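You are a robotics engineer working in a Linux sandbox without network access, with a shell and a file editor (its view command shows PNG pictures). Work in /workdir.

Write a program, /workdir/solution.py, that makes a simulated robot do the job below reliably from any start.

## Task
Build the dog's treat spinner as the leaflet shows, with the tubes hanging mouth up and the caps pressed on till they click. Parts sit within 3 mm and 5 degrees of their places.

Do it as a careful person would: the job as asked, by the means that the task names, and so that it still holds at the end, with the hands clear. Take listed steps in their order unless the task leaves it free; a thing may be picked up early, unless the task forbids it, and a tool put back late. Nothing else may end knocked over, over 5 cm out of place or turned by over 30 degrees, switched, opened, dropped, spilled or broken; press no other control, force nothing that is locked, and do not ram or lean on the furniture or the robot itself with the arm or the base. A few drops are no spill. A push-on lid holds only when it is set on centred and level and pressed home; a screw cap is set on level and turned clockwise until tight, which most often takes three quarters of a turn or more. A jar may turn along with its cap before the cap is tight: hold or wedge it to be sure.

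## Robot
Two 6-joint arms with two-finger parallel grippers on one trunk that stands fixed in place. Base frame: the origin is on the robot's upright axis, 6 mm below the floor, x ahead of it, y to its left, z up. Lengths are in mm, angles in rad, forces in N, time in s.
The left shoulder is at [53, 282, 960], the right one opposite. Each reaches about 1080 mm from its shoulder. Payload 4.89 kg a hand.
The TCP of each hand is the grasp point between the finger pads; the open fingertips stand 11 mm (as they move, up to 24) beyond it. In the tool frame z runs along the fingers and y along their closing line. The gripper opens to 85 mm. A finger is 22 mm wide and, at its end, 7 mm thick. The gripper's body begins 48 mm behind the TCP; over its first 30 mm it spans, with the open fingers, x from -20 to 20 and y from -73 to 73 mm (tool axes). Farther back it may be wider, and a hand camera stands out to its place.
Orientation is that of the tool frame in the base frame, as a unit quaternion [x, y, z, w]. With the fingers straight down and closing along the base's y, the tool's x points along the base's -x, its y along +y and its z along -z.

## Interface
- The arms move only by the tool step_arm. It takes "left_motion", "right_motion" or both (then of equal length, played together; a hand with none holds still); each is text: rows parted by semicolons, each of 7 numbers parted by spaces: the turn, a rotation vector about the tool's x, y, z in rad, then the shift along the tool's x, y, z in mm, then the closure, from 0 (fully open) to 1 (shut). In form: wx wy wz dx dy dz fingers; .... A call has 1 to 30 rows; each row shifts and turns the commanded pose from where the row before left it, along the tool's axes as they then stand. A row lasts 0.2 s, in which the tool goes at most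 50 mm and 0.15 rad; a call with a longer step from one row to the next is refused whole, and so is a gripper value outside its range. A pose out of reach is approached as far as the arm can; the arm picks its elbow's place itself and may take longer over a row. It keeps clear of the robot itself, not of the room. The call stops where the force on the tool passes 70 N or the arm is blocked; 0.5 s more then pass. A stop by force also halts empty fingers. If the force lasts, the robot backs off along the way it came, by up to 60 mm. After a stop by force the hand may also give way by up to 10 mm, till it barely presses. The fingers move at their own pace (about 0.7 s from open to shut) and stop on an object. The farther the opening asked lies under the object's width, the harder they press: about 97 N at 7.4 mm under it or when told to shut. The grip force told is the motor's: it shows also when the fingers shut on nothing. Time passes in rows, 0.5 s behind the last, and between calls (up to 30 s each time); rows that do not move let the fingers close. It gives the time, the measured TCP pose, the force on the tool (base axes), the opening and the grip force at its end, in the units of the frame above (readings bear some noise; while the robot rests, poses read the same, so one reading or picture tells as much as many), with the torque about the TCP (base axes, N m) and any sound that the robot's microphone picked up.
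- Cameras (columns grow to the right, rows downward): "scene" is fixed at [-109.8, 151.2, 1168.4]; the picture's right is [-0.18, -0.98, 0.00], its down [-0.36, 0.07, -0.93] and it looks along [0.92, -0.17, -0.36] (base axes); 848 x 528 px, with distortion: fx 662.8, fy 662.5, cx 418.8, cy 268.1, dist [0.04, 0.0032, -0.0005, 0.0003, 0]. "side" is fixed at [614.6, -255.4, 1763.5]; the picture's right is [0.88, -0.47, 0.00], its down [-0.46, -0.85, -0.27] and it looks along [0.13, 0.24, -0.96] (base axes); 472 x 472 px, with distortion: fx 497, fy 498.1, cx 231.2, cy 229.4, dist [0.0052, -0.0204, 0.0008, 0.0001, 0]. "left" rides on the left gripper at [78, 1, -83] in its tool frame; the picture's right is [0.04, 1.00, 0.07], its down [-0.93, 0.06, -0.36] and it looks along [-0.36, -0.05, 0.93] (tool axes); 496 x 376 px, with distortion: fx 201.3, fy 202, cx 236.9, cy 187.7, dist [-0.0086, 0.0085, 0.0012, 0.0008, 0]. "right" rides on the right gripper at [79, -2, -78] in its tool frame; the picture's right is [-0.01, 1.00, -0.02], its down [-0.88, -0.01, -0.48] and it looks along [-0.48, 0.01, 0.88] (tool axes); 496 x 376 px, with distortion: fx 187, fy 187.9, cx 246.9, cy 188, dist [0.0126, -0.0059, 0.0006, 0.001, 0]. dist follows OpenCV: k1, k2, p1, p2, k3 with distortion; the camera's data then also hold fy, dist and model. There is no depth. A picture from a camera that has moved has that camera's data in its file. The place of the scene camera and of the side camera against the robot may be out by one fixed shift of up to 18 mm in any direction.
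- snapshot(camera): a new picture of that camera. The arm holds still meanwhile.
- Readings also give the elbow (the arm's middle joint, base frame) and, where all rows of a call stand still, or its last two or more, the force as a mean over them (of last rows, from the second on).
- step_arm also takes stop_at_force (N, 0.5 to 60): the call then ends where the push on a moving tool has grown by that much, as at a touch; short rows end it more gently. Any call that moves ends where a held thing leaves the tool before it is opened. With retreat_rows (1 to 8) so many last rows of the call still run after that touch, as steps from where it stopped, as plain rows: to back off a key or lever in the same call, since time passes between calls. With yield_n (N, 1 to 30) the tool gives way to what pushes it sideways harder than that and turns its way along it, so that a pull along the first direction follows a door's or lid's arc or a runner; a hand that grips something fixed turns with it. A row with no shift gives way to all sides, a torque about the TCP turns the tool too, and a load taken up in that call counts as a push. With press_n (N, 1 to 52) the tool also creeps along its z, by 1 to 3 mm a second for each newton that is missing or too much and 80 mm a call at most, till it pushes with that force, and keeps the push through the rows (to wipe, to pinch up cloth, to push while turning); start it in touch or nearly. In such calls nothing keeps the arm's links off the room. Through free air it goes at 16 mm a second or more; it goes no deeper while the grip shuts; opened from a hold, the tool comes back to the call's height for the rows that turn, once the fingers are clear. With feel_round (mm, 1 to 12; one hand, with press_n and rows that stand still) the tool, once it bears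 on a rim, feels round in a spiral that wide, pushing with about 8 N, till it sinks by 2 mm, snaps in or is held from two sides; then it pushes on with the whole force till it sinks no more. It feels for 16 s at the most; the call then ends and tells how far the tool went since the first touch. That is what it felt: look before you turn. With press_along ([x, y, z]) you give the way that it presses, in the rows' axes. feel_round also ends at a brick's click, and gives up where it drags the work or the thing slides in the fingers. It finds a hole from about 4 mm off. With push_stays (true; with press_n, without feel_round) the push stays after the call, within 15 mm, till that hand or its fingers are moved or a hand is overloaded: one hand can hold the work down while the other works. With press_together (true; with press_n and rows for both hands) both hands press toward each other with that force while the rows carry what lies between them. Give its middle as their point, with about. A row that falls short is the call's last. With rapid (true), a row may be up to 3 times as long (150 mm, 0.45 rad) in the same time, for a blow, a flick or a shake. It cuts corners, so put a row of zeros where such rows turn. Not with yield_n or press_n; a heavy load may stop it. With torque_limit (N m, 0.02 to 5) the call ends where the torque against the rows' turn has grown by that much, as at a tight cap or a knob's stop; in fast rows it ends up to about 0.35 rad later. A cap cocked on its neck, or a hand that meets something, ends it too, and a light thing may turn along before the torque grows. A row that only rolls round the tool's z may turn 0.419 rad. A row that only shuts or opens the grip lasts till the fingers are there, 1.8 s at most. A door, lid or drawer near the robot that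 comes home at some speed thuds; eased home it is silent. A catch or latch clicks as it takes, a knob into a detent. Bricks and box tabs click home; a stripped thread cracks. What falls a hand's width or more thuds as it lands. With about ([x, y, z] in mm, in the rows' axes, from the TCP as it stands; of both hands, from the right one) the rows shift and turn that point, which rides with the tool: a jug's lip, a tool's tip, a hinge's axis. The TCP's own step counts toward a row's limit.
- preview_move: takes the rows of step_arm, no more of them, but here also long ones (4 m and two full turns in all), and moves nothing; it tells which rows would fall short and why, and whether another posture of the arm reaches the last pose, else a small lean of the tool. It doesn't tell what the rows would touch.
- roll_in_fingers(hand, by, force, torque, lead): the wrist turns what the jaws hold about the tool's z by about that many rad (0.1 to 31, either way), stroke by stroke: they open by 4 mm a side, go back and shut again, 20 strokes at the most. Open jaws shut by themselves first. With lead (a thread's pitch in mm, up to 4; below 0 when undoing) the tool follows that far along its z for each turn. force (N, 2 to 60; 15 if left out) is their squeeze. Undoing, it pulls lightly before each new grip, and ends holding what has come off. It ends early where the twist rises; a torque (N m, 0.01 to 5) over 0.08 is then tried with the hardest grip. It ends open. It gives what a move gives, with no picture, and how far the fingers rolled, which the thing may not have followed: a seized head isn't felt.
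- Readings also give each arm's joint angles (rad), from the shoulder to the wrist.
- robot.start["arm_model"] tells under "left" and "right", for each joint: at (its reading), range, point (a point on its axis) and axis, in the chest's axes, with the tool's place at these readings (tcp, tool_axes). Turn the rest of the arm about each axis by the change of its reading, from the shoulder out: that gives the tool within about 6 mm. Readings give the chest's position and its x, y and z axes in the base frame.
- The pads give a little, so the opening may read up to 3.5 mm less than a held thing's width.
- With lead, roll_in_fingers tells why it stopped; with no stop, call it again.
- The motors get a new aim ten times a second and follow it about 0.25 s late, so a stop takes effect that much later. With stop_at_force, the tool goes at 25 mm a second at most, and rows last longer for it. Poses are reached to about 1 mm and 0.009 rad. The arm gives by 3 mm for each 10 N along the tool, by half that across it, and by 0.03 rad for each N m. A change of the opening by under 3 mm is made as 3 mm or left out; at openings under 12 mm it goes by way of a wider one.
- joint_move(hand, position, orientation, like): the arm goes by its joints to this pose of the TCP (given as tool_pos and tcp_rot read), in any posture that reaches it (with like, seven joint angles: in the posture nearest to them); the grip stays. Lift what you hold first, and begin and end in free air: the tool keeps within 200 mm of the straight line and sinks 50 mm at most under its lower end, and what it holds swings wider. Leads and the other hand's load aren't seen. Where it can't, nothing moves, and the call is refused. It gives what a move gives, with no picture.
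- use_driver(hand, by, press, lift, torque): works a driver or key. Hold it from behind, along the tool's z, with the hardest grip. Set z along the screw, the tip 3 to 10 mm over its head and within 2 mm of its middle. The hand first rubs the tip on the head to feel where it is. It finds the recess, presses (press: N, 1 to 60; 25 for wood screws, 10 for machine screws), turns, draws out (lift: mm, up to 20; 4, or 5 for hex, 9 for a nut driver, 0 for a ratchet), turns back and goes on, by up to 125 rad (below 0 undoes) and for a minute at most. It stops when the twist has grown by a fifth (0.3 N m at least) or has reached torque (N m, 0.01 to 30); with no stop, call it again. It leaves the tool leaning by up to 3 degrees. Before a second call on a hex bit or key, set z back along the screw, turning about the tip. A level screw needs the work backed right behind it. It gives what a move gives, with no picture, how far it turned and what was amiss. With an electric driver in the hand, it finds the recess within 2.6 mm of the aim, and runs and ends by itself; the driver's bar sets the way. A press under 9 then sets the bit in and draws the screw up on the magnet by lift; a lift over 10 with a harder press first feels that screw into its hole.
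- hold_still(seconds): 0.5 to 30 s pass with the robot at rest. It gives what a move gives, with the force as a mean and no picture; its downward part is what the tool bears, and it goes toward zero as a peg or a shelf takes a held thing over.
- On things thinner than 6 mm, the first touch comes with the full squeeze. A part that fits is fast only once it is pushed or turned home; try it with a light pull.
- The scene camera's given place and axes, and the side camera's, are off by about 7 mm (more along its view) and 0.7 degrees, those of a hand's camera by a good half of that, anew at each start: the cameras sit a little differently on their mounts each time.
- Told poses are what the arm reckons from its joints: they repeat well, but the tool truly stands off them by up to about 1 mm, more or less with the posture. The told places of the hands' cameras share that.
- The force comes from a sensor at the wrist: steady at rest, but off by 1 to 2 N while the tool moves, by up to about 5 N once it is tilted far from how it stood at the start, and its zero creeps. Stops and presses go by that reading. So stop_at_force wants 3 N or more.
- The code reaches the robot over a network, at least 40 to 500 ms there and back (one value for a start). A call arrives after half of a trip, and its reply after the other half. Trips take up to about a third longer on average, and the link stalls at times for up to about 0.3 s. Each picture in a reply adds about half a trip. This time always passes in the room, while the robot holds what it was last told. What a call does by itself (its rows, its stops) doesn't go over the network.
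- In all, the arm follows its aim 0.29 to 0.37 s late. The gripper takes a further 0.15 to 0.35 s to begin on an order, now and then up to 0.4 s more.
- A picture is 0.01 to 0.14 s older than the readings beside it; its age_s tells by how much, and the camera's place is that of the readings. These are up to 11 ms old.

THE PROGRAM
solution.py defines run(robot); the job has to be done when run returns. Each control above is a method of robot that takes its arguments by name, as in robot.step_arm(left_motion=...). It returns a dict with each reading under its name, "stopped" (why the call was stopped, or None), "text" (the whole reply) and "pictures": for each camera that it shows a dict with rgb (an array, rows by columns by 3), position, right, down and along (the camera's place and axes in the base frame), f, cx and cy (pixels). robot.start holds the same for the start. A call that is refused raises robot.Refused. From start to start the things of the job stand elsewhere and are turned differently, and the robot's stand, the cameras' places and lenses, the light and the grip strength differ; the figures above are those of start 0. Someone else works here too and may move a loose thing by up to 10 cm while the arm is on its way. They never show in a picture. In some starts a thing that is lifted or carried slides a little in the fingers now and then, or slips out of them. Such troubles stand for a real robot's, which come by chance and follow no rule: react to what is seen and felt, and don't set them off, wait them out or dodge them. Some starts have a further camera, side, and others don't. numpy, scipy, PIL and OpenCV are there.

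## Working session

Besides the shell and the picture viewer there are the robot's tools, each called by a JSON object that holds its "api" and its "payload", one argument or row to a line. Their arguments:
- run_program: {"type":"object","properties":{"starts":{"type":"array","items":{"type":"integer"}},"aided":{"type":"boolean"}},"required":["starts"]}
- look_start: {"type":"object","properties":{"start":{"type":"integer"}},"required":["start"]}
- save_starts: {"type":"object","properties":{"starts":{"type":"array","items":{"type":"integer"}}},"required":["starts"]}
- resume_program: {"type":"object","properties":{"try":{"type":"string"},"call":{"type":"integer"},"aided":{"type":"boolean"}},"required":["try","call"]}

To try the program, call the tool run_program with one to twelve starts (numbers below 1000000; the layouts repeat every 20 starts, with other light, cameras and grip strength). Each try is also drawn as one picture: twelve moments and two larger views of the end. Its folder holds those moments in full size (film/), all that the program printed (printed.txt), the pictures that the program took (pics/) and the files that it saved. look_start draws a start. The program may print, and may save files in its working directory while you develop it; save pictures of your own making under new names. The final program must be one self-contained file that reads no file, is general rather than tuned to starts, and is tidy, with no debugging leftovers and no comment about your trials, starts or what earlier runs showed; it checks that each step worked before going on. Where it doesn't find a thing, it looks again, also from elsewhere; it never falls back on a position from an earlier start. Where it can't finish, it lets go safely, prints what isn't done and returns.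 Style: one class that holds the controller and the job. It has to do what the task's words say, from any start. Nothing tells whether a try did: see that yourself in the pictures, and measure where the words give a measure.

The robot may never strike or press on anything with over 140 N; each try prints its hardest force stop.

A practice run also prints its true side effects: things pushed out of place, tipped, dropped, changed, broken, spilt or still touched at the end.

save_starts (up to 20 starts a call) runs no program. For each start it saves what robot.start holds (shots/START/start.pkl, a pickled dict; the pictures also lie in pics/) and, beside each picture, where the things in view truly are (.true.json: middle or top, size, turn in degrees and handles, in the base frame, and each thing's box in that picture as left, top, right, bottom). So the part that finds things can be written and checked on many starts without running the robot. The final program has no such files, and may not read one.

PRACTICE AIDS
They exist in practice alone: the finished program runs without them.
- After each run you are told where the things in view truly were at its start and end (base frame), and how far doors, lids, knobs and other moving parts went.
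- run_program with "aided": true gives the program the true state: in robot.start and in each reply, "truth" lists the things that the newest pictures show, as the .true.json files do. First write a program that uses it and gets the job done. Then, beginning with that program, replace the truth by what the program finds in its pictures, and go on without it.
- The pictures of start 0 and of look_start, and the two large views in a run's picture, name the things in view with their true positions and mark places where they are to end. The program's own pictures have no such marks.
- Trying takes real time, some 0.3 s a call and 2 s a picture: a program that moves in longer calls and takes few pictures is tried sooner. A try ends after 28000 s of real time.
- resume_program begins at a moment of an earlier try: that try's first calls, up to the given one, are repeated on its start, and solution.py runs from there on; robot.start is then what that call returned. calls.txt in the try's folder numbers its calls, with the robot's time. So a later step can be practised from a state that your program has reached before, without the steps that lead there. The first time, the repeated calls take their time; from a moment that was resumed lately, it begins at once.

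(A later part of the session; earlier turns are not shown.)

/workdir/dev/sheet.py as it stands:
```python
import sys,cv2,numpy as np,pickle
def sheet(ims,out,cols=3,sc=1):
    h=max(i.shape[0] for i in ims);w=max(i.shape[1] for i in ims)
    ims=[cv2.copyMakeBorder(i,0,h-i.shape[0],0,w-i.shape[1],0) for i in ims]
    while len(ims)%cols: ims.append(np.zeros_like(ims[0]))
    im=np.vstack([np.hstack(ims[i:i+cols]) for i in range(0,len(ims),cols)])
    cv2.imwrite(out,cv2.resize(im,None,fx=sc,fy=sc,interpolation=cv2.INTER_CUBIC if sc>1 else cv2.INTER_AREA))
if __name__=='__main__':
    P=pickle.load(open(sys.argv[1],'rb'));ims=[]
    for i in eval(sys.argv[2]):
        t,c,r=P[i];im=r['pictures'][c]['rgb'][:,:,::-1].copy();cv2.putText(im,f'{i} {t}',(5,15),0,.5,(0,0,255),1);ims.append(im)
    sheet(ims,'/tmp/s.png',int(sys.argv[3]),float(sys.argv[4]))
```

View /tmp/s.png

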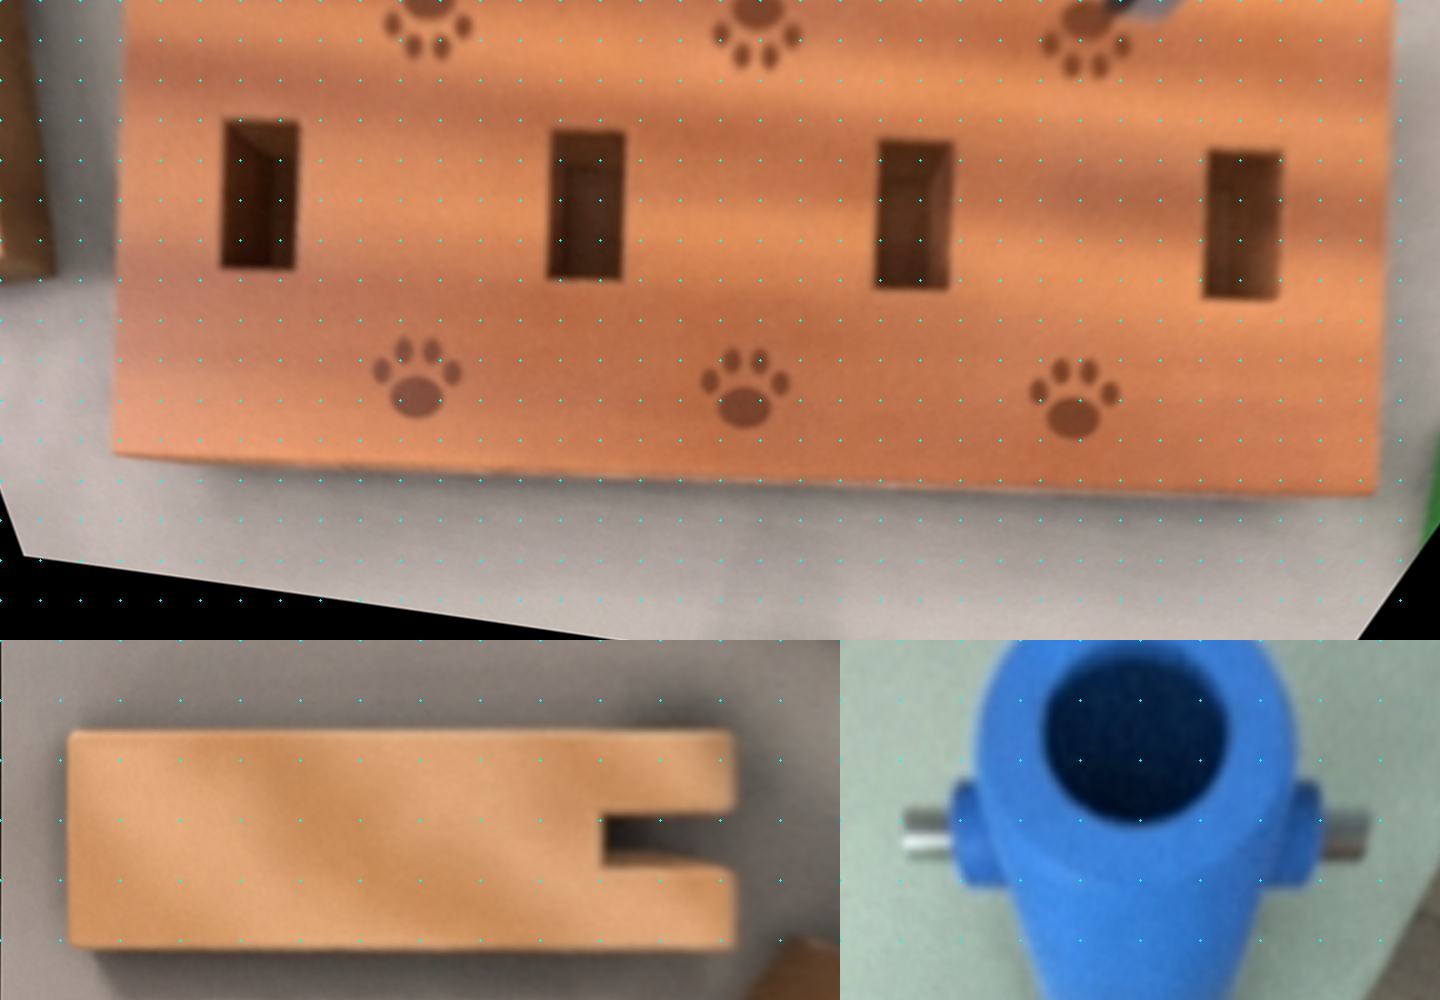

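```bash
cd /workdir; cat > dev/lib0.py <<'E'
import numpy as np, pickle, time
from scipy.spatial.transform import Rotation as Ro
np.set_printoptions(precision=3,suppress=True,linewidth=200)
def Rz(a): return Ro.from_rotvec([0,0,a]).as_matrix()
def Rx(a): return Ro.from_rotvec([a,0,0]).as_matrix()
def Ry(a): return Ro.from_rotvec([0,a,0]).as_matrix()
DOWN=np.diag([-1.,1,-1]); D=np.pi/180
STD=('t:','left_','right_','chest','left joints','right joints')
class Ex:
    def __init__(s,robot):
        s.r=robot; s.last=robot.start; s.pics=[]; s.g={h:(0. if robot.start[h+'_grip_width']>80 else 1.) for h in('left','right')}
        s.truth=robot.start.get('truth'); s.cmd={h:s.pose(h) for h in s.g}
    def get(s,n): return [t for t in s.truth if t['name']==n]
    def pose(s,h): return np.array(s.last[h+'_tool_pos']),Ro.from_quat(s.last[h+'_tcp_rot']).as_matrix()
    def take(s,r,h,tag=''):
        s.last=r; p1,R1=s.pose(h);p,R=s.cmd[h]
        print(tag,r['t'],r[h+'_tool_pos'],'err',np.round(p1-p,1),np.round(Ro.from_matrix(R1@R.T).as_rotvec(),3),'F',r[h+'_contact_force'],'T',r[h+'_ft_torque'],'w',r[h+'_grip_width'],r[h+'_grip_force'],r['stopped'] or '',[l for l in r['text'].split('\n') if not l.startswith(STD)] or '',{k:v for k,v in r.items() if not (k+':').startswith(STD) and k not in('text','stopped','pictures','truth')} or '')
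        return r
    def move(s,h,p=None,R=None,g=None,v=45,tag='',still=0,**kw):
        p0,R0=s.cmd[h]; R=R0 if R is None else R; p=p0 if p is None else np.array(p,float)
        if g is not None: s.g[h]=g
        w=Ro.from_matrix(R0.T@R).as_rotvec()
        n=int(max(1,np.ceil(np.linalg.norm(p-p0)/v),np.ceil(np.linalg.norm(w)/.14)))
        rows=[];Rc=R0
        for i in range(n):
            rows.append(list(w/n)+list(Rc.T@(p-p0)/n)+[s.g[h]]);Rc=Rc@Ro.from_rotvec(w/n).as_matrix()
        rows+=[[0]*6+[s.g[h]]]*still
        for i in range(0,len(rows),30):
            r=s.r.step_arm(**{h+'_motion':'; '.join(' '.join('%.5f'%x for x in q) for q in rows[i:i+30])},**kw)
        s.cmd[h]=(p,R)
        s.take(r,h,tag)
        if r['stopped'] or 'press_n' in kw or 'yield_n' in kw: s.cmd[h]=s.pose(h)
        return r
    def by(s,h,d,R=None,**kw): return s.move(h,s.cmd[h][0]+d,None if R is None else R@s.cmd[h][1],**kw)
    def snap(s,c,tag=''):
        r=s.r.snapshot(camera=c); r['last']={k:v for k,v in s.last.items() if k!='pictures'}; s.pics.append((tag,c,r)); s.truth=r.get('truth'); return r
    def save(s): pickle.dump(s.pics,open('pics.pkl','wb'))
E
cat dev/lib0.py - > solution.py <<'E'
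def run(robot):
    e=Ex(robot); h='left'
    z0=e.get('spinner base')[0]['foot_top_z'][0]
    e.move(h,[650,80,z0+200],DOWN)
    for i in range(7): e.by(h,[.3,0,0],tag='dx')
    for i in range(6): e.by(h,[0,0,0],Rz(.003),tag='rz')
    e.by(h,[0,5,0],Rz(.003),tag='both');e.by(h,[0,5,0],Rz(.003),tag='both');e.by(h,[0.4,0,-5],tag='both')
    e.move(h,[700,200,z0+150],Rz(.7)@Ry(.4)@DOWN)
    e.move(h,[650,70,z0+60],DOWN,g=1)
    r=robot.preview_move(left_motion='0 0 0 -500 0 0 0; 0 0 0 500 0 0 0');print(r['text'],{k:v for k,v in r.items() if k not in('text','truth')})
    e.by(h,[0,0,-45],v=5,stop_at_force=4,tag='touch shut')
    e.move(h,still=2,tag='still')
    e.by(h,[0,0,10],g=.58)
    e.by(h,[0,0,-25],v=2,stop_at_force=4,tag='touch 36')
    e.by(h,[0,0,10],g=.3)
    e.by(h,[0,0,-25],v=1,stop_at_force=4,tag='touch 60')
    e.move(h,still=6,press_n=20,tag='press')
    e.move(h,still=2,tag='still')
    e.by(h,[0,0,10],g=0)
    e.by(h,[0,0,-25],v=2,stop_at_force=4,tag='touch open')
    e.by(h,[0,0,150],g=.35)
    p=min(e.get('forked post'),key=lambda t:t['centre'][0])
    for it in range(2):
        e.snap('side');p=min(e.get('forked post'),key=lambda t:np.linalg.norm(np.array(t['centre'])-p['centre']))
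        Y=Rz(p['yaw']*D);R=Y@Ry(40*D)@DOWN;g=np.array(p['centre'])+Y@[40,0,15]
        e.move(h,g-R[:,2]*(80-50*it),R,tag='pre')
    e.move(h,g,R,v=5,stop_at_force=6,tag='at');e.snap(h,'at')
    e.move(h,g=1,tag='grip');e.snap(h,'grip')
    e.by(h,[0,0,200]);e.snap('side')
    b=e.get('spinner base')[0];B=Rz(b['yaw']*D)
    sc=np.array(b['centre'])+B@[125,0,17]
    R2=B@Ry(-50*D)@DOWN@Rz(np.pi)
    e.move(h,sc+[0,0,130]+B@[-15,0,0],R2,tag='above');e.snap(h,'above');e.snap('scene');print(sc,e.get('spinner base'),e.get('forked post'))
    e.save()
E
```

```text
(no output)
```

{"api": "run_program", "payload": {
  "starts": [18],
  "aided": true
}}

```text
start 18: the program ran to its end; ended at 71 s after 44 calls; force stops 0; side effects: ts post1 is still touched; picture: runs/004_start18/film.png
truly, at the start (base frame, mm): spinner base middle [806.0, 3.0, 764.0], turned -83.0 degrees; forked post middle [639.0, 235.0, 756.0], turned 25.0 degrees; forked post middle [620.0, 333.0, 756.0], turned -28.0 degrees; forked post middle [818.0, 240.0, 756.0], turned 16.0 degrees; forked post middle [777.0, 342.0, 756.0], turned 4.0 degrees; treat tube middle [638.0, -259.0, 790.0], turned -146.0 degrees; treat tube middle [801.0, -327.0, 790.0], turned 0.0 degrees; treat tube middle [904.0, -260.0, 790.0], turned 105.0 degrees; keeper cap middle [628.0, 173.0, 756.0], turned -68.0 degrees; keeper cap middle [660.0, -30.0, 756.0], turned 77.0 degrees; keeper cap middle [626.0, -68.0, 756.0], turned 75.0 degrees; keeper cap middle [765.0, -223.0, 756.0], turned 88.0 degrees; paw balm tin middle [711.0, -419.0, 762.0], turned -143.0 degrees; leaflet middle [1003.0, 157.0, 880.0], turned -84.0 degrees; puppy chews box middle [739.0, -571.0, 764.0], turned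 -33.0 degrees; ear wipes box middle [913.0, -428.0, 783.0], turned -134.0 degrees
truly, at the end (base frame, mm): spinner base middle [806.0, 3.0, 764.0], turned -83.0 degrees; forked post middle [639.0, 235.0, 756.0], turned 25.0 degrees; forked post middle [824.0, -150.0, 904.0], turned -80.0 degrees; forked post middle [818.0, 240.0, 756.0], turned 16.0 degrees; forked post middle [777.0, 342.0, 756.0], turned 4.0 degrees; treat tube middle [638.0, -259.0, 790.0], turned -146.0 degrees; treat tube middle [801.0, -327.0, 790.0], turned 0.0 degrees; treat tube middle [904.0, -260.0, 790.0], turned 105.0 degrees; keeper cap middle [628.0, 173.0, 756.0], turned -68.0 degrees; keeper cap middle [660.0, -30.0, 756.0], turned 77.0 degrees; keeper cap middle [626.0, -68.0, 756.0], turned 75.0 degrees; keeper cap middle [765.0, -223.0, 756.0], turned 88.0 degrees; leaflet middle [1064.0, -269.0, 880.0], turned 96.0 degrees; leaflet middle [1003.0, 157.0, 880.0], turned -84.0 degrees; paw balm tin middle [711.0, -419.0, 762.0], turned -143.0 degrees; ear wipes box middle [913.0, -428.0, 783.0], turned -134.0 degrees
 766.1] err [0.4 0.  1.5] [-0.002 -0.     0.   ] F [-4.9, -0.3, 20.2] T [-0.1, 0.09, 0.03] w 56.8 5.0   
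 48.8 [650.4, 69.9, 766.5] err [-0.1  1.1 -8.1] [-0.002 -0.     0.   ] F [0.2, 0.3, 0.1] T [-0.06, 0.03, 0.0] w 85.2 0.1   
touch open 51.1 [650.4, 70.0, 757.4] err [-0.1  1.2  7.8] [0. 0. 0.] F [-0.7, -0.5, 1.3] T [0.07, -0.05, 0.02] w 85.2 0.9 stopped in row 7 (left hand): the force on the tool changed by as much as was asked; the commanded pose now lies on the row's line, as far along as the tool got ["stopped in row 7 (left hand): the force on the tool changed by as much as was asked; the commanded pose now lies on the row's line, as far along as the tool got"] {'stopped in row 7 (left hand)': "the force on the tool changed by as much as was asked; the commanded pose now lies on the row's line, as far along as the tool got"}
 52.9 [650.0, 69.6, 908.0] err [-0.4 -0.4  0.6] [-0.002 -0.002 -0.   ] F [-0.3, 0.1, -0.1] T [-0.01, -0.05, 0.0] w 55.2 0.1   
pre 55.8 [700.6, 289.2, 833.2] err [-0.1 -0.9  0.9] [-0.001  0.     0.001] F [1.5, -2.5, -0.3] T [0.27, 0.22, -0.13] w 55.2 0.1   
pre 57.8 [672.8, 304.2, 794.9] err [ 0.5 -1.   0.9] [ 0.003 -0.001  0.002] F [1.6, -1.6, -0.5] T [0.18, 0.24, -0.06] w 55.2 0.0   
at 60.1 [655.4, 314.1, 771.3] err [ 0.1 -0.1  0.3] [ 0.001 -0.     0.002] F [1.7, -2.5, 0.1] T [0.26, 0.19, -0.13] w 55.2 0.1   
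grip 62.4 [655.5, 314.0, 771.4] err [ 0.2 -0.2  0.4] [ 0.001 -0.     0.001] F [1.9, -2.8, 0.0] T [0.27, 0.22, -0.13] w 37.6 19.4   
 65.0 [655.5, 313.5, 970.8] err [ 0.2 -0.7 -0.2] [ 0.001 -0.     0.001] F [1.4, -1.3, -1.2] T [0.16, 0.19, -0.05] w 37.6 20.3   
above 69.7 [818.2, -107.3, 911.5] err [-1.2 -1.1  0.5] [-0.    -0.005 -0.003] F [-2.1, 0.4, 0.9] T [0.16, -0.21, 0.21] w 37.6 20.2   
[ 821.234 -121.068  781.   ] [{'name': 'spinner base', 'centre': [806.0, 3.0, 764.0], 'size': [323.0, 136.0, 34.0], 'yaw': -83.0, 'tilt': 0, 'foot_top_z': [747.0, 781.0]}] [{'name': 'forked post', 'centre': [639.0, 235.0, 756.0], 'size': [19.0, 38.0, 115.0], 'yaw': 25.0, 'tilt': 90, 'foot_top_z': [747.0, 766.0]}, {'name': 'forked post', 'centre': [824.0, -150.0, 904.0], 'size': [19.0, 38.0, 115.0], 'yaw': -80.0, 'tilt': 100, 'foot_top_z': [885.0, 924.0]}, {'name': 'forked post', 'centre': [818.0, 240.0, 756.0], 'size': [19.0, 38.0, 115.0], 'yaw': 16.0, 'tilt': 90, 'foot_top_z': [747.0, 766.0]}, {'name': 'forked post', 'centre': [777.0, 342.0, 756.0], 'size': [19.0, 38.0, 115.0], 'yaw': 4.0, 'tilt': 90, 'foot_top_z': [747.0, 766.0]}]
```

```bash
cd /workdir; cut -c1-175 runs/004_start18/printed.txt | head -34; python3 dev/sheet.py runs/004_start18/pics.pkl "[2,5,6]" 3 .7
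```

```text
 2.7 [650.2, 81.0, 947.1] err [0.2 1.  0.1] [0.    0.002 0.   ] F [-0.4, 0.0, 0.6] T [0.0, -0.04, -0.01] w 85.2 0.1   
dx 4.7 [649.6, 79.7, 947.1] err [-0.7 -0.3  0.1] [0.    0.002 0.   ] F [-0.1, -0.1, 0.2] T [0.01, 0.0, 0.0] w 85.2 0.1   
dx 5.8 [649.6, 79.7, 947.1] err [-1.  -0.3  0.1] [0.    0.002 0.   ] F [0.2, 0.1, 0.1] T [-0.02, 0.03, -0.01] w 85.2 0.1   
dx 7.0 [650.7, 80.3, 946.9] err [-0.2  0.3 -0.1] [0.    0.002 0.   ] F [0.1, 0.1, -0.1] T [-0.01, 0.03, -0.01] w 85.2 0.0   
dx 8.2 [651.0, 79.4, 947.1] err [-0.2 -0.6  0.1] [0.    0.002 0.   ] F [0.0, 0.2, 0.2] T [-0.03, 0.01, 0.01] w 85.2 0.0   
dx 9.3 [651.0, 79.4, 947.2] err [-0.5 -0.6  0.2] [0.    0.002 0.   ] F [-0.1, 0.0, -0.1] T [0.01, -0.01, 0.0] w 85.2 0.0   
dx 10.6 [652.1, 79.6, 946.8] err [ 0.3 -0.4 -0.2] [0.    0.002 0.   ] F [0.2, 0.1, -0.1] T [0.0, 0.04, -0.01] w 85.2 0.0   
dx 11.7 [652.1, 79.6, 946.9] err [ 0.  -0.4 -0.1] [0.    0.002 0.   ] F [0.0, -0.2, -0.1] T [0.03, 0.0, -0.01] w 85.2 0.1   
rz 12.9 [652.1, 79.6, 946.9] err [ 0.  -0.4 -0.1] [-0.     0.002 -0.003] F [-0.1, 0.1, -0.4] T [-0.01, -0.01, -0.01] w 85.2 0.0   
rz 14.1 [652.1, 79.5, 946.8] err [ 0.  -0.5 -0.2] [-0.     0.002  0.002] F [-0.4, -0.1, 0.0] T [0.01, -0.05, -0.01] w 85.2 0.1   
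rz 15.2 [652.1, 79.5, 946.8] err [ 0.  -0.5 -0.2] [-0.     0.002 -0.001] F [-0.2, -0.3, -0.3] T [0.04, -0.01, -0.01] w 85.2 0.2   
rz 16.4 [652.1, 79.5, 946.8] err [ 0.  -0.5 -0.2] [-0.     0.002 -0.004] F [0.0, 0.0, -0.2] T [0.01, 0.01, -0.01] w 85.2 0.1   
rz 17.6 [652.1, 79.5, 946.8] err [ 0.  -0.5 -0.2] [-0.     0.002  0.003] F [-0.6, 0.0, -0.2] T [0.0, -0.08, -0.01] w 85.2 0.1   
rz 18.7 [652.1, 79.5, 946.8] err [ 0.  -0.5 -0.2] [-0.     0.002 -0.   ] F [-0.4, 0.0, -0.3] T [0.02, -0.05, -0.02] w 85.2 0.1   
both 19.9 [652.2, 84.4, 947.1] err [ 0.1 -0.6  0.1] [ 0.     0.    -0.003] F [0.1, -0.5, 0.3] T [0.08, 0.01, -0.01] w 85.2 0.0   
both 21.1 [651.8, 89.5, 946.9] err [-0.3 -0.5 -0.1] [-0.     0.002  0.002] F [0.2, -0.6, 0.1] T [0.07, 0.03, 0.0] w 85.2 0.0   
both 22.2 [652.8, 89.6, 941.6] err [ 0.3 -0.4 -0.4] [-0.     0.002  0.002] F [0.2, 0.2, 0.4] T [-0.03, 0.02, 0.0] w 85.2 0.1   
 24.4 [700.1, 199.9, 897.7] err [ 0.1 -0.1  0.7] [ 0.001  0.003 -0.003] F [-0.4, -0.4, 0.4] T [0.07, -0.07, 0.0] w 85.2 0.0   
 26.6 [650.2, 69.7, 807.1] err [ 0.2 -0.3  0.1] [ 0.004 -0.004  0.   ] F [0.0, 0.3, 0.6] T [-0.04, 0.01, 0.0] w 0.0 11.4   
left hand would fall short: row 1, 2 (row 1: joint 3 at its end (1 is at the shoulder); short by 236.0 mm and 0.0 rad; another posture of the arm reaches the last pose) {'stop
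touch shut 29.7 [650.5, 69.5, 770.6] err [ 0.5 -0.5  8.6] [ 0.002 -0.002  0.004] F [0.4, -0.2, 0.9] T [0.02, 0.03, 0.0] w 0.0 11.6 stopped in row 9 (left hand): the force on t
still 31.3 [650.5, 69.5, 770.6] err [0. 0. 0.] [ 0.    -0.002 -0.   ] F [0.1, 0.0, 0.8] T [-0.01, 0.0, 0.01] w 0.0 11.5   
 33.0 [650.2, 69.6, 780.3] err [-0.3  0.1 -0.3] [ 0.    -0.002 -0.   ] F [0.0, -0.2, 0.0] T [0.03, 0.01, 0.0] w 36.0 0.0   
touch 36 35.5 [650.4, 69.5, 769.6] err [-0.1  0.  14. ] [-0.002 -0.    -0.   ] F [0.1, 0.7, 0.8] T [-0.08, 0.03, 0.0] w 36.0 0.1 stopped in row 8 (left hand): the force on the
 37.2 [650.3, 69.7, 779.6] err [-0.1  0.2  0. ] [ 0.002 -0.002  0.   ] F [-0.8, 0.3, -0.3] T [-0.03, -0.11, -0.01] w 60.0 0.1   
touch 60 41.6 [650.4, 69.6, 765.5] err [ 0.   0.1 10.9] [0. 0. 0.] F [-0.2, -0.7, 0.5] T [0.1, -0.03, 0.01] w 60.0 0.1 stopped in row 17 (left hand): the force on the tool cha
press 44.7 [650.5, 68.8, 764.6] err [ 0.1 -0.8 -0.9] [-0.     0.002 -0.002] F [-2.2, -2.0, 13.5] T [0.23, 0.09, 0.02] w 62.4 0.1   
still 47.1 [650.9, 68.8, 766.1] err [0.4 0.  1.5] [-0.002 -0.     0.   ] F [-4.9, -0.3, 20.2] T [-0.1, 0.09, 0.03] w 56.8 5.0   
 48.8 [650.4, 69.9, 766.5] err [-0.1  1.1 -8.1] [-0.002 -0.     0.   ] F [0.2, 0.3, 0.1] T [-0.06, 0.03, 0.0] w 85.2 0.1   
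touch open 51.1 [650.4, 70.0, 757.4] err [-0.1  1.2  7.8] [0. 0. 0.] F [-0.7, -0.5, 1.3] T [0.07, -0.05, 0.02] w 85.2 0.9 stopped in row 7 (left hand): the force on the tool c
 52.9 [650.0, 69.6, 908.0] err [-0.4 -0.4  0.6] [-0.002 -0.002 -0.   ] F [-0.3, 0.1, -0.1] T [-0.01, -0.05, 0.0] w 55.2 0.1   
pre 55.8 [700.6, 289.2, 833.2] err [-0.1 -0.9  0.9] [-0.001  0.     0.001] F [1.5, -2.5, -0.3] T [0.27, 0.22, -0.13] w 55.2 0.1   
pre 57.8 [672.8, 304.2, 794.9] err [ 0.5 -1.   0.9] [ 0.003 -0.001  0.002] F [1.6, -1.6, -0.5] T [0.18, 0.24, -0.06] w 55.2 0.0   
at 60.1 [655.4, 314.1, 771.3] err [ 0.1 -0.1  0.3] [ 0.001 -0.     0.002] F [1.7, -2.5, 0.1] T [0.26, 0.19, -0.13] w 55.2 0.1   
```

View /tmp/s.png

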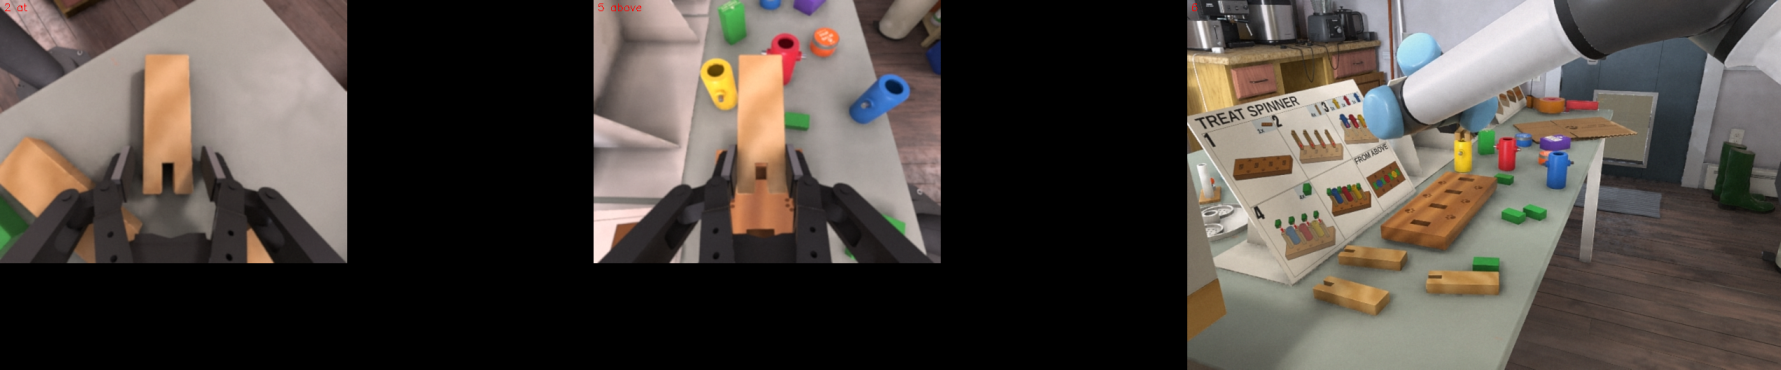

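```bash
cd /workdir; python3 - <<'E'
s=open('dev/lib0.py').read()
s=s.replace(",r['stopped'] or '',[l for l in r['text'].split('\\n') if not l.startswith(STD)] or '',{k:v for k,v in r.items() if not (k+':').startswith(STD) and k not in('text','stopped','pictures','truth')} or '')",",[l.replace(\"the force on the tool changed by as much as was asked; the commanded pose now lies on the row's line, as far along as the tool got\",'TOUCH') for l in r['text'].split('\\n') if not l.startswith(STD)] or '',[k for k,v in r.items() if not (k+':').startswith(STD+('stopped',)) and k not in('text','pictures','truth')] or '')")
open('dev/lib0.py','w').write(s)
E
cat dev/lib0.py - > solution.py <<'E'
def run(robot):
    e=Ex(robot); h='left'
    z0=e.get('spinner base')[0]['foot_top_z'][0]
    near=lambda n,c:min(e.get(n),key=lambda t:np.linalg.norm(np.array(t['centre'])-c))
    for k in range(2):
        p=min(e.get('forked post'),key=lambda t:t['centre'][0])
        for it in range(3):
            e.snap('side');p=near('forked post',p['centre'])
            Y=Rz(p['yaw']*D);R=Y@Ry(40*D)@DOWN;g=np.array(p['centre'])+Y@[40,0,15]
            e.move(h,g+[0,0,(150,70,30)[it]],R,g=.35,tag='pre')
        e.move(h,g,R,v=5,stop_at_force=6,tag='at')
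        if k==0:
            for gg in(.55,.6,.65,.7,.8,1): e.move(h,g=gg,tag='grip%.2f'%gg)
        else: e.move(h,g=1,still=8,tag='grip')
        O=Y@Ry(90*D); rel=O.T@(e.pose(h)[0]-p['centre']);rel[1]=0
        e.by(h,[0,0,200]);e.snap('side')
        for it in range(2):
            b=e.get('spinner base')[0];B=Rz(b['yaw']*D)
            sc=np.array(b['centre'])+B@[125-83.3*k,0,17]
            e.move(h,sc+[0,0,57.3+(40,5)[it]]+B@rel,B@O.T@R,tag='above');e.snap(h,'above')
        print(sc,e.get('spinner base'),near('forked post',sc))
        e.by(h,[0,0,-12],v=1.5,stop_at_force=8,tag='in');e.snap(h,'in')
        e.move(h,still=5,press_n=15,feel_round=4,press_along=list(e.cmd[h][1].T@[0,0,-1]),tag='feel');e.snap(h,'feel');print(near('forked post',sc))
        e.by(h,[0,0,-30],v=2,stop_at_force=15,tag='in');e.snap(h,'in');print(near('forked post',sc))
        e.move(h,still=12,press_n=40,press_along=list(e.cmd[h][1].T@[0,0,-1]),tag='press');e.snap(h,'press');print(near('forked post',sc))
        e.move(h,g=.3,tag='open');e.by(h,[0,0,80]);e.snap('side');print(near('forked post',sc))
    e.move(h,[600,350,z0+250],DOWN)
    h='right'
    t=min(e.get('treat tube'),key=lambda t:t['centre'][0])
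    for it in range(3):
        e.snap('side');t=near('treat tube',t['centre']);R=Rz(((t['yaw']+90)%180-90)*D)@DOWN;g=np.array(t['centre'])+[0,0,43]
        e.move(h,g+[0,0,(100,50,25)[it]],R,g=.15)
    e.move(h,g,v=5,stop_at_force=6);e.move(h,g=1,tag='grip');e.by(h,[0,0,150]);e.snap(h,'tube')
    b=e.get('spinner base')[0];B=Rz(b['yaw']*D);tc=np.array(b['centre'])+B@[83.3,0,0];top=near('forked post',tc)['foot_top_z'][1];tc[2]=top
    R=B@Rz(np.pi)@DOWN
    e.move(h,tc+[0,0,110],R);e.snap(h,'tube');e.move(h,tc+[0,0,35],R,v=10,stop_at_force=5);e.snap(h,'tube')
    e.by(h,[0,0,-40],v=2,stop_at_force=5,tag='tube in');e.snap(h,'tube in');print(near('treat tube',tc))
    e.move(h,still=5,press_n=6,feel_round=3,tag='feel')
    e.move(h,g=.15);e.by(h,[0,0,80]);e.snap(h,'tube');print(near('treat tube',tc))
    for k in range(2):
        c=min([t for t in e.get('keeper cap') if t['centre'][2]<z0+20],key=lambda t:t['centre'][1])
        for it in range(3):
            e.snap('side');c=near('keeper cap',c['centre']);Rc=Rz(c['yaw']*D)@DOWN;g=np.array(c['centre'])+[0,0,16]
            e.move(h,g+[0,0,(170,60,25)[it]],Rc,g=.3)
        e.move(h,g,v=5,stop_at_force=6);e.move(h,g=1,tag='grip');e.by(h,[0,0,170])
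        pc=np.array(b['centre'])+B@[125-83.3*k,0,0];pc[2]=top
        e.move(h,pc+[0,0,70],R);e.snap(h,'cap');e.move(h,pc+[0,0,31],R,tag='cap above');e.snap(h,'cap')
        e.by(h,[0,0,-25],v=1.5,stop_at_force=4,tag='cap in');e.snap(h,'cap in');print(near('keeper cap',pc))
        e.move(h,still=5,press_n=10,feel_round=4,tag='feel');e.snap(h,'cap in');print(near('keeper cap',pc))
        if k==0: e.move(h,still=12,press_n=50,tag='press');e.snap(h,'cap in');print(near('keeper cap',pc))
        e.move(h,g=.3);e.by(h,[0,0,40]);e.move(h,g=1);e.snap(h,'cap in');print(near('keeper cap',pc))
        e.by(h,[0,0,-40],v=2,stop_at_force=4,tag='touch')
        for f in(10,20,35,50): e.move(h,still=8,press_n=f,tag='press')
        e.by(h,[0,0,70],g=.3);e.snap(h,'cap done');print(near('keeper cap',pc),near('forked post',pc));e.snap('side')
    e.snap('scene')
    e.save()
E
```

```text
(no output)
```

{"api": "run_program", "payload": {
  "starts": [18],
  "aided": true
}}

```text
start 18: the program ran to its end; ended at 289 s after 137 calls; force stops 0; side effects: ts post0 is still touched; picture: runs/005_start18/film.png
truly, at the start (base frame, mm): spinner base middle [806.0, 3.0, 764.0], turned -83.0 degrees; forked post middle [639.0, 235.0, 756.0], turned 25.0 degrees; forked post middle [620.0, 333.0, 756.0], turned -28.0 degrees; forked post middle [818.0, 240.0, 756.0], turned 16.0 degrees; forked post middle [777.0, 342.0, 756.0], turned 4.0 degrees; treat tube middle [638.0, -259.0, 790.0], turned -146.0 degrees; treat tube middle [801.0, -327.0, 790.0], turned 0.0 degrees; treat tube middle [904.0, -260.0, 790.0], turned 105.0 degrees; keeper cap middle [628.0, 173.0, 756.0], turned -68.0 degrees; keeper cap middle [660.0, -30.0, 756.0], turned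 77.0 degrees; keeper cap middle [626.0, -68.0, 756.0], turned 75.0 degrees; keeper cap middle [765.0, -223.0, 756.0], turned 88.0 degrees; paw balm tin middle [711.0, -419.0, 762.0], turned -143.0 degrees; leaflet middle [1003.0, 157.0, 880.0], turned -84.0 degrees; puppy chews box middle [739.0, -571.0, 764.0], turned -33.0 degrees; ear wipes box middle [913.0, -428.0, 783.0], turned -134.0 degrees
truly, at the end (base frame, mm): spinner base middle [755.0, 3.0, 764.0], turned -104.0 degrees; forked post middle [743.0, -38.0, 819.0], turned -104.0 degrees; forked post middle [726.0, -119.0, 818.0], turned -103.0 degrees; forked post middle [818.0, 240.0, 756.0], turned 16.0 degrees; forked post middle [777.0, 342.0, 756.0], turned 4.0 degrees; treat tube middle [734.0, -79.0, 839.0], turned -101.0 degrees; treat tube middle [801.0, -327.0, 790.0], turned 0.0 degrees; treat tube middle [904.0, -260.0, 790.0], turned 105.0 degrees; keeper cap middle [628.0, 173.0, 756.0], turned -68.0 degrees; keeper cap middle [654.0, -29.0, 756.0], turned 76.0 degrees; keeper cap middle [793.0, -41.0, 791.0], turned 77.0 degrees; keeper cap middle [726.0, -119.0, 876.0], turned 77.0 degrees; leaflet middle [1003.0, 157.0, 880.0], turned -84.0 degrees; leaflet middle [1064.0, -269.0, 880.0], turned 96.0 degrees; paw balm tin middle [711.0, -419.0, 762.0], turned -143.0 degrees; ear wipes box middle [913.0, -428.0, 783.0], turned -134.0 degrees
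11.5, -39.6, 944.3] err [ 0.4 -1.2 -0.7] [ 0.002  0.009 -0.006] F [-0.6, -0.3, -0.3] T [0.03, -0.09, 0.01] w 44.8 19.5  
cap above 238.3 [811.4, -39.3, 905.5] err [ 0.3 -0.9 -0.5] [ 0.002  0.009 -0.006] F [-0.7, 0.3, 0.3] T [-0.05, -0.1, 0.01] w 44.8 19.9  
cap in 243.3 [811.4, -39.5, 880.0] err [ 0.3 -1.1 -1. ] [ 0.002  0.009 -0.006] F [0.3, 0.2, 0.4] T [-0.05, 0.01, 0.02] w 44.8 19.7  
{'name': 'keeper cap', 'centre': [811.0, -36.0, 867.0], 'size': [26.0, 45.0, 19.0], 'yaw': 97.0, 'tilt': 1, 'foot_top_z': [857.0, 877.0]}
feel 262.6 [809.8, -42.2, 854.6] err [ -1.3  -3.8 -26.4] [0.004 0.068 0.018] F [8.1, -0.3, 9.4] T [-0.04, 0.56, 0.01] w 44.8 19.8 ['the right tool went since the first touch: [-1.8, -3.1, -4.1]'] ['the right tool went since the first touch']
{'name': 'keeper cap', 'centre': [808.0, -39.0, 842.0], 'size': [26.0, 45.0, 19.0], 'yaw': 98.0, 'tilt': 3, 'foot_top_z': [831.0, 852.0]}
 265.9 [811.7, -42.9, 855.5] err [ 1.9 -0.7  0.9] [ 0.    -0.     0.001] F [5.0, 0.6, -0.5] T [-0.13, -0.05, 0.02] w 59.6 0.0  
 267.1 [807.1, -41.1, 889.2] err [-2.7  1.1 -5.4] [ 0.003 -0.008  0.001] F [1.9, 0.0, -0.1] T [-0.01, -0.02, 0.0] w 60.8 0.0  
 269.0 [807.0, -40.8, 889.7] err [-2.8  1.4 -4.9] [-0.004 -0.01  -0.001] F [-0.2, 0.9, -0.1] T [-0.14, -0.04, 0.02] w 0.0 15.7  
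{'name': 'keeper cap', 'centre': [805.0, -39.0, 791.0], 'size': [26.0, 45.0, 19.0], 'yaw': 79.0, 'tilt': 0, 'foot_top_z': [781.0, 800.0]}
touch 274.6 [807.1, -40.4, 849.6] err [-2.7  1.8 -5. ] [-0.004 -0.01  -0.001] F [0.0, 0.5, 0.4] T [-0.09, -0.01, 0.04] w 0.0 16.0  
press 277.4 [807.5, -40.5, 844.9] err [-2.3  1.7 -9.7] [ 0.006 -0.005 -0.002] F [3.3, 0.8, 9.5] T [0.01, 0.33, -0.02] w 0.0 15.5  
press 280.1 [808.1, -40.6, 838.1] err [ 0.6 -0.1 -6.8] [ 0.005  0.009 -0.003] F [10.1, 0.1, 17.5] T [0.07, 0.99, -0.03] w 0.0 15.6  
press 282.9 [809.1, -41.0, 831.5] err [ 1.  -0.4 -6.6] [0.005 0.024 0.001] F [15.8, -1.1, 31.7] T [0.18, 1.98, -0.01] w 0.0 15.4  
press 285.6 [812.3, -41.2, 824.7] err [ 3.2 -0.2 -6.8] [0.007 0.002 0.003] F [17.9, -4.1, 49.2] T [0.14, 2.76, 0.07] w 0.0 15.6  
 287.6 [802.5, -39.5, 864.1] err [ -9.8   1.7 -30.6] [-0.023 -0.041 -0.002] F [6.6, -0.7, -1.8] T [-0.07, -0.01, 0.06] w 58.4 0.1  
{'name': 'keeper cap', 'centre': [793.0, -41.0, 791.0], 'size': [26.0, 45.0, 19.0], 'yaw': 77.0, 'tilt': 0, 'foot_top_z': [781.0, 800.0]} {'name': 'forked post', 'centre': [743.0, -38.0, 819.0], 'size': [19.0, 38.0, 115.0], 'yaw': -104.0, 'tilt': 2, 'foot_top_z': [761.0, 877.0]}
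```

```bash
cd /workdir; grep -v -e '^pre' -e '^ ' runs/005_start18/printed.txt | sed -e "s/'size': \[[^]]*\], //g" -e "s/, 'box': \[[^]]*\]//g" -e "s/'name': //g" -e 's/ T \[[^]]*\]//' | cut -c1-420
```

```text
at 8.8 [655.7, 314.0, 771.0] err [ 0.4 -0.2  0. ] [0.001 0.002 0.001] F [0.5, -1.3, -0.1] w 55.2 0.0  
grip0.55 10.5 [655.8, 314.0, 771.1] err [ 0.5 -0.2  0.1] [0.001 0.002 0.001] F [0.8, -1.8, -0.2] w 38.4 0.0  
grip0.60 12.3 [655.9, 314.0, 771.2] err [ 0.6 -0.2  0.2] [0.001 0.002 0.   ] F [0.7, -1.5, 0.3] w 37.6 19.4  
grip0.65 13.5 [655.9, 314.0, 771.2] err [ 0.6 -0.2  0.2] [ 0.001 -0.     0.001] F [0.5, -1.6, 0.0] w 37.6 18.9  
grip0.70 14.6 [655.8, 313.9, 771.2] err [ 0.5 -0.3  0.2] [ 0.001 -0.     0.001] F [0.6, -1.8, -0.2] w 37.6 19.5  
grip0.80 15.8 [655.9, 313.9, 771.2] err [ 0.6 -0.3  0.2] [ 0.001 -0.     0.001] F [0.6, -1.6, -0.3] w 37.6 19.3  
grip1.00 17.0 [655.9, 314.0, 771.2] err [ 0.6 -0.2  0.2] [ 0.001 -0.     0.001] F [0.7, -1.5, -0.4] w 37.6 19.4  
above 23.1 [818.6, -106.1, 920.0] err [-0.8 -0.1  1.1] [ 0.003 -0.002  0.004] F [-2.2, 0.5, 0.5] w 37.6 19.1  
above 24.8 [819.0, -106.2, 884.7] err [-0.4 -0.2  0.8] [ 0.001 -0.001  0.002] F [-1.2, 0.6, 1.2] w 37.6 19.3  
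[ 821.234 -121.068  781.   ] [{'spinner base', 'centre': [806.0, 3.0, 764.0], 'yaw': -83.0, 'tilt': 0, 'foot_top_z': [747.0, 781.0]}] {'forked post', 'centre': [821.0, -123.0, 841.0], 'yaw': -83.0, 'tilt': 2, 'foot_top_z': [783.0, 899.0]}
in 27.7 [819.3, -106.1, 881.5] err [-0.1 -0.1  9.6] [-0.003 -0.002  0.001] F [-1.6, -0.2, 1.7] w 37.6 19.0 ['stopped in row 7 (left hand): TOUCH'] 
feel 48.5 [818.4, -103.8, 856.0] err [ -0.9   2.3 -25.5] [-0.038 -0.011 -0.001] F [-1.4, -0.2, 2.4] w 37.6 19.0 ['the left tool went since the first touch: [-0.7, 1.9, -25.3]', 'stopped in row 6 (left hand): it sank and bears again, or is held from two sides; the commanded pose is now the measured one'] ['the left tool went since the first touch']
{'forked post', 'centre': [821.0, -120.0, 818.0], 'yaw': -83.0, 'tilt': 1, 'foot_top_z': [761.0, 876.0]}
in 51.3 [818.7, -104.2, 854.5] err [ 0.3 -0.4 28.5] [-0.007  0.     0.001] F [-1.9, -0.9, 1.0] w 37.6 18.8 ['stopped in row 7 (left hand): TOUCH'] 
{'forked post', 'centre': [821.0, -120.0, 819.0], 'yaw': -83.0, 'tilt': 1, 'foot_top_z': [761.0, 876.0]}
{'forked post', 'centre': [822.0, -121.0, 818.0], 'yaw': -84.0, 'tilt': 0, 'foot_top_z': [761.0, 875.0]}
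open 58.0 [819.4, -102.9, 802.5] err [ 0.2  0.3 -0.8] [-0.001  0.001 -0.001] F [-1.9, -0.4, 1.4] w 59.6 0.0  
{'forked post', 'centre': [822.0, -121.0, 818.0], 'yaw': -84.0, 'tilt': 0, 'foot_top_z': [761.0, 875.0]}
at 70.8 [673.6, 251.9, 769.6] err [-1.7 -0.  -1.4] [0.02  0.001 0.007] F [0.4, -1.3, 1.6] w 56.0 0.3 ['stopped in row 6 (left hand): TOUCH'] 
grip 73.9 [674.2, 251.7, 771.8] err [ 0.6 -0.2  2.2] [-0.005 -0.008  0.   ] F [2.7, -1.6, 4.8] w 37.6 20.0  
above 80.8 [807.3, -23.8, 917.5] err [-1.9 -1.1  0.2] [-0.001 -0.001 -0.001] F [-1.8, 0.3, 0.5] w 37.6 19.1  
above 82.6 [807.3, -23.3, 882.1] err [-1.9 -0.6 -0.2] [ 0.001  0.001 -0.001] F [-1.4, -0.6, 0.6] w 37.6 19.6  
[811.082 -38.389 781.   ] [{'spinner base', 'centre': [806.0, 3.0, 764.0], 'yaw': -83.0, 'tilt': 0, 'foot_top_z': [747.0, 781.0]}] {'forked post', 'centre': [810.0, -38.0, 843.0], 'yaw': -83.0, 'tilt': 1, 'foot_top_z': [785.0, 900.0]}
in 85.7 [808.4, -23.7, 870.3] err [-0.8 -1.   0. ] [ 0.002 -0.001 -0.   ] F [-1.8, 0.4, 0.8] w 37.6 20.5  
feel 104.6 [810.5, -25.3, 853.9] err [  1.3  -2.6 -16.4] [ 0.001  0.003 -0.002] F [-3.5, 11.2, 7.9] w 37.6 19.8 ['the left tool went since the first touch: [1.7, -1.6, -3.4]'] ['the left tool went since the first touch']
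{'forked post', 'centre': [812.0, -39.0, 818.0], 'yaw': -83.0, 'tilt': 2, 'foot_top_z': [761.0, 876.0]}
in 109.2 [810.3, -29.2, 827.6] err [-0.2 -3.9  3.7] [-0.013 -0.008  0.   ] F [-1.8, 0.1, 16.0] w 37.6 19.7  
{'forked post', 'centre': [812.0, -39.0, 818.0], 'yaw': -83.0, 'tilt': 1, 'foot_top_z': [761.0, 876.0]}
{'forked post', 'centre': [811.0, -38.0, 818.0], 'yaw': -83.0, 'tilt': 0, 'foot_top_z': [761.0, 875.0]}
open 116.3 [810.4, -29.1, 804.0] err [0.2 0.3 0.1] [-0.003  0.003  0.   ] F [-1.3, 0.0, 0.9] w 59.6 0.1  
{'forked post', 'centre': [812.0, -38.0, 818.0], 'yaw': -83.0, 'tilt': 0, 'foot_top_z': [761.0, 875.0]}
grip 132.2 [638.4, -259.0, 832.9] err [ 0.4  0.  -0.1] [ 0.003 -0.003 -0.001] F [-0.7, 0.0, 0.3] w 48.0 19.7  
tube in 148.2 [816.4, -79.9, 881.8] err [ 0.2 -0.2 11.8] [-0.001  0.001 -0.006] F [-0.7, 0.1, 1.1] w 48.0 19.8 ['stopped in row 17 (right hand): TOUCH'] 
{'treat tube', 'centre': [816.0, -80.0, 839.0], 'yaw': -83.0, 'tilt': 0, 'foot_top_z': [796.0, 882.0]}
feel 166.3 [816.1, -77.6, 881.8] err [-0.3  2.3  0. ] [ 0.    -0.006 -0.003] F [-0.4, -1.2, 4.2] w 48.0 20.1 ['the right tool went since the first touch: [-0.6, 1.9, -0.1]'] ['the right tool went since the first touch']
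{'treat tube', 'centre': [816.0, -78.0, 839.0], 'yaw': -83.0, 'tilt': 0, 'foot_top_z': [796.0, 882.0]}
grip 182.5 [765.2, -222.6, 769.7] err [ 0.2  0.4 -2.3] [0.003 0.003 0.007] F [0.1, 0.1, 0.2] w 44.8 20.0  
cap above 187.7 [821.2, -120.1, 904.1] err [-0.   1.  -1.9] [0.003 0.    0.009] F [-0.1, 0.1, 0.3] w 44.8 19.6  
cap in 190.5 [821.4, -120.1, 897.9] err [ 0.2  1.  16.9] [0.001 0.001 0.009] F [-0.4, -0.1, 1.3] w 44.8 19.8 ['stopped in row 7 (right hand): TOUCH'] 
{'keeper cap', 'centre': [821.0, -120.0, 885.0], 'yaw': 98.0, 'tilt': 0, 'foot_top_z': [875.0, 894.0]}
feel 195.6 [822.4, -119.0, 889.8] err [ 1.   1.1 -8.1] [-0.007  0.001  0.   ] F [-0.7, 0.2, 1.2] w 44.8 19.5 ['the right tool went since the first touch: [1.1, 0.8, -8.1]', 'heard: snap', 'stopped in row 6 (right hand): it sank and bears again, or is held from two sides; the commanded pose is now the measured one'] ['the right tool went since the first touch', 'heard']
{'keeper cap', 'centre': [822.0, -119.0, 877.0], 'yaw': 98.0, 'tilt': 1, 'foot_top_z': [867.0, 886.0]}
{'keeper cap', 'centre': [822.0, -120.0, 876.0], 'yaw': 97.0, 'tilt': 0, 'foot_top_z': [867.0, 886.0]}
{'keeper cap', 'centre': [823.0, -120.0, 877.0], 'yaw': 97.0, 'tilt': 0, 'foot_top_z': [867.0, 886.0]}
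touch 208.4 [822.5, -119.5, 868.5] err [ 0.1 -0.7 13.1] [0.007 0.002 0.003] F [-0.5, 0.1, 0.6] w 44.0 20.3 ['stopped in row 3 (right hand): TOUCH'] 
{'keeper cap', 'centre': [822.0, -121.0, 876.0], 'yaw': 97.0, 'tilt': 0, 'foot_top_z': [867.0, 886.0]} {'forked post', 'centre': [822.0, -121.0, 818.0], 'yaw': -83.0, 'tilt': 0, 'foot_top_z': [761.0, 875.0]}
grip 232.9 [620.4, -69.8, 769.9] err [ 0.  -0.4  2.8] [-0.001 -0.006 -0.004] F [-0.7, -2.7, 7.1] w 44.8 19.7  
cap above 238.3 [811.4, -39.3, 905.5] err [ 0.3 -0.9 -0.5] [ 0.002  0.009 -0.006] F [-0.7, 0.3, 0.3] w 44.8 19.9  
cap in 243.3 [811.4, -39.5, 880.0] err [ 0.3 -1.1 -1. ] [ 0.002  0.009 -0.006] F [0.3, 0.2, 0.4] w 44.8 19.7  
{'keeper cap', 'centre': [811.0, -36.0, 867.0], 'yaw': 97.0, 'tilt': 1, 'foot_top_z': [857.0, 877.0]}
feel 262.6 [809.8, -42.2, 854.6] err [ -1.3  -3.8 -26.4] [0.004 0.068 0.018] F [8.1, -0.3, 9.4] w 44.8 19.8 ['the right tool went since the first touch: [-1.8, -3.1, -4.1]'] ['the right tool went since the first touch']
{'keeper cap', 'centre': [808.0, -39.0, 842.0], 'yaw': 98.0, 'tilt': 3, 'foot_top_z': [831.0, 852.0]}
{'keeper cap', 'centre': [805.0, -39.0, 791.0], 'yaw': 79.0, 'tilt': 0, 'foot_top_z': [781.0, 800.0]}
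touch 274.6 [807.1, -40.4, 849.6] err [-2.7  1.8 -5. ] [-0.004 -0.01  -0.001] F [0.0, 0.5, 0.4] w 0.0 16.0  
{'keeper cap', 'centre': [793.0, -41.0, 791.0], 'yaw': 77.0, 'tilt': 0, 'foot_top_z': [781.0, 800.0]} {'forked post', 'centre': [743.0, -38.0, 819.0], 'yaw': -104.0, 'tilt': 2, 'foot_top_z': [761.0, 877.0]}
```

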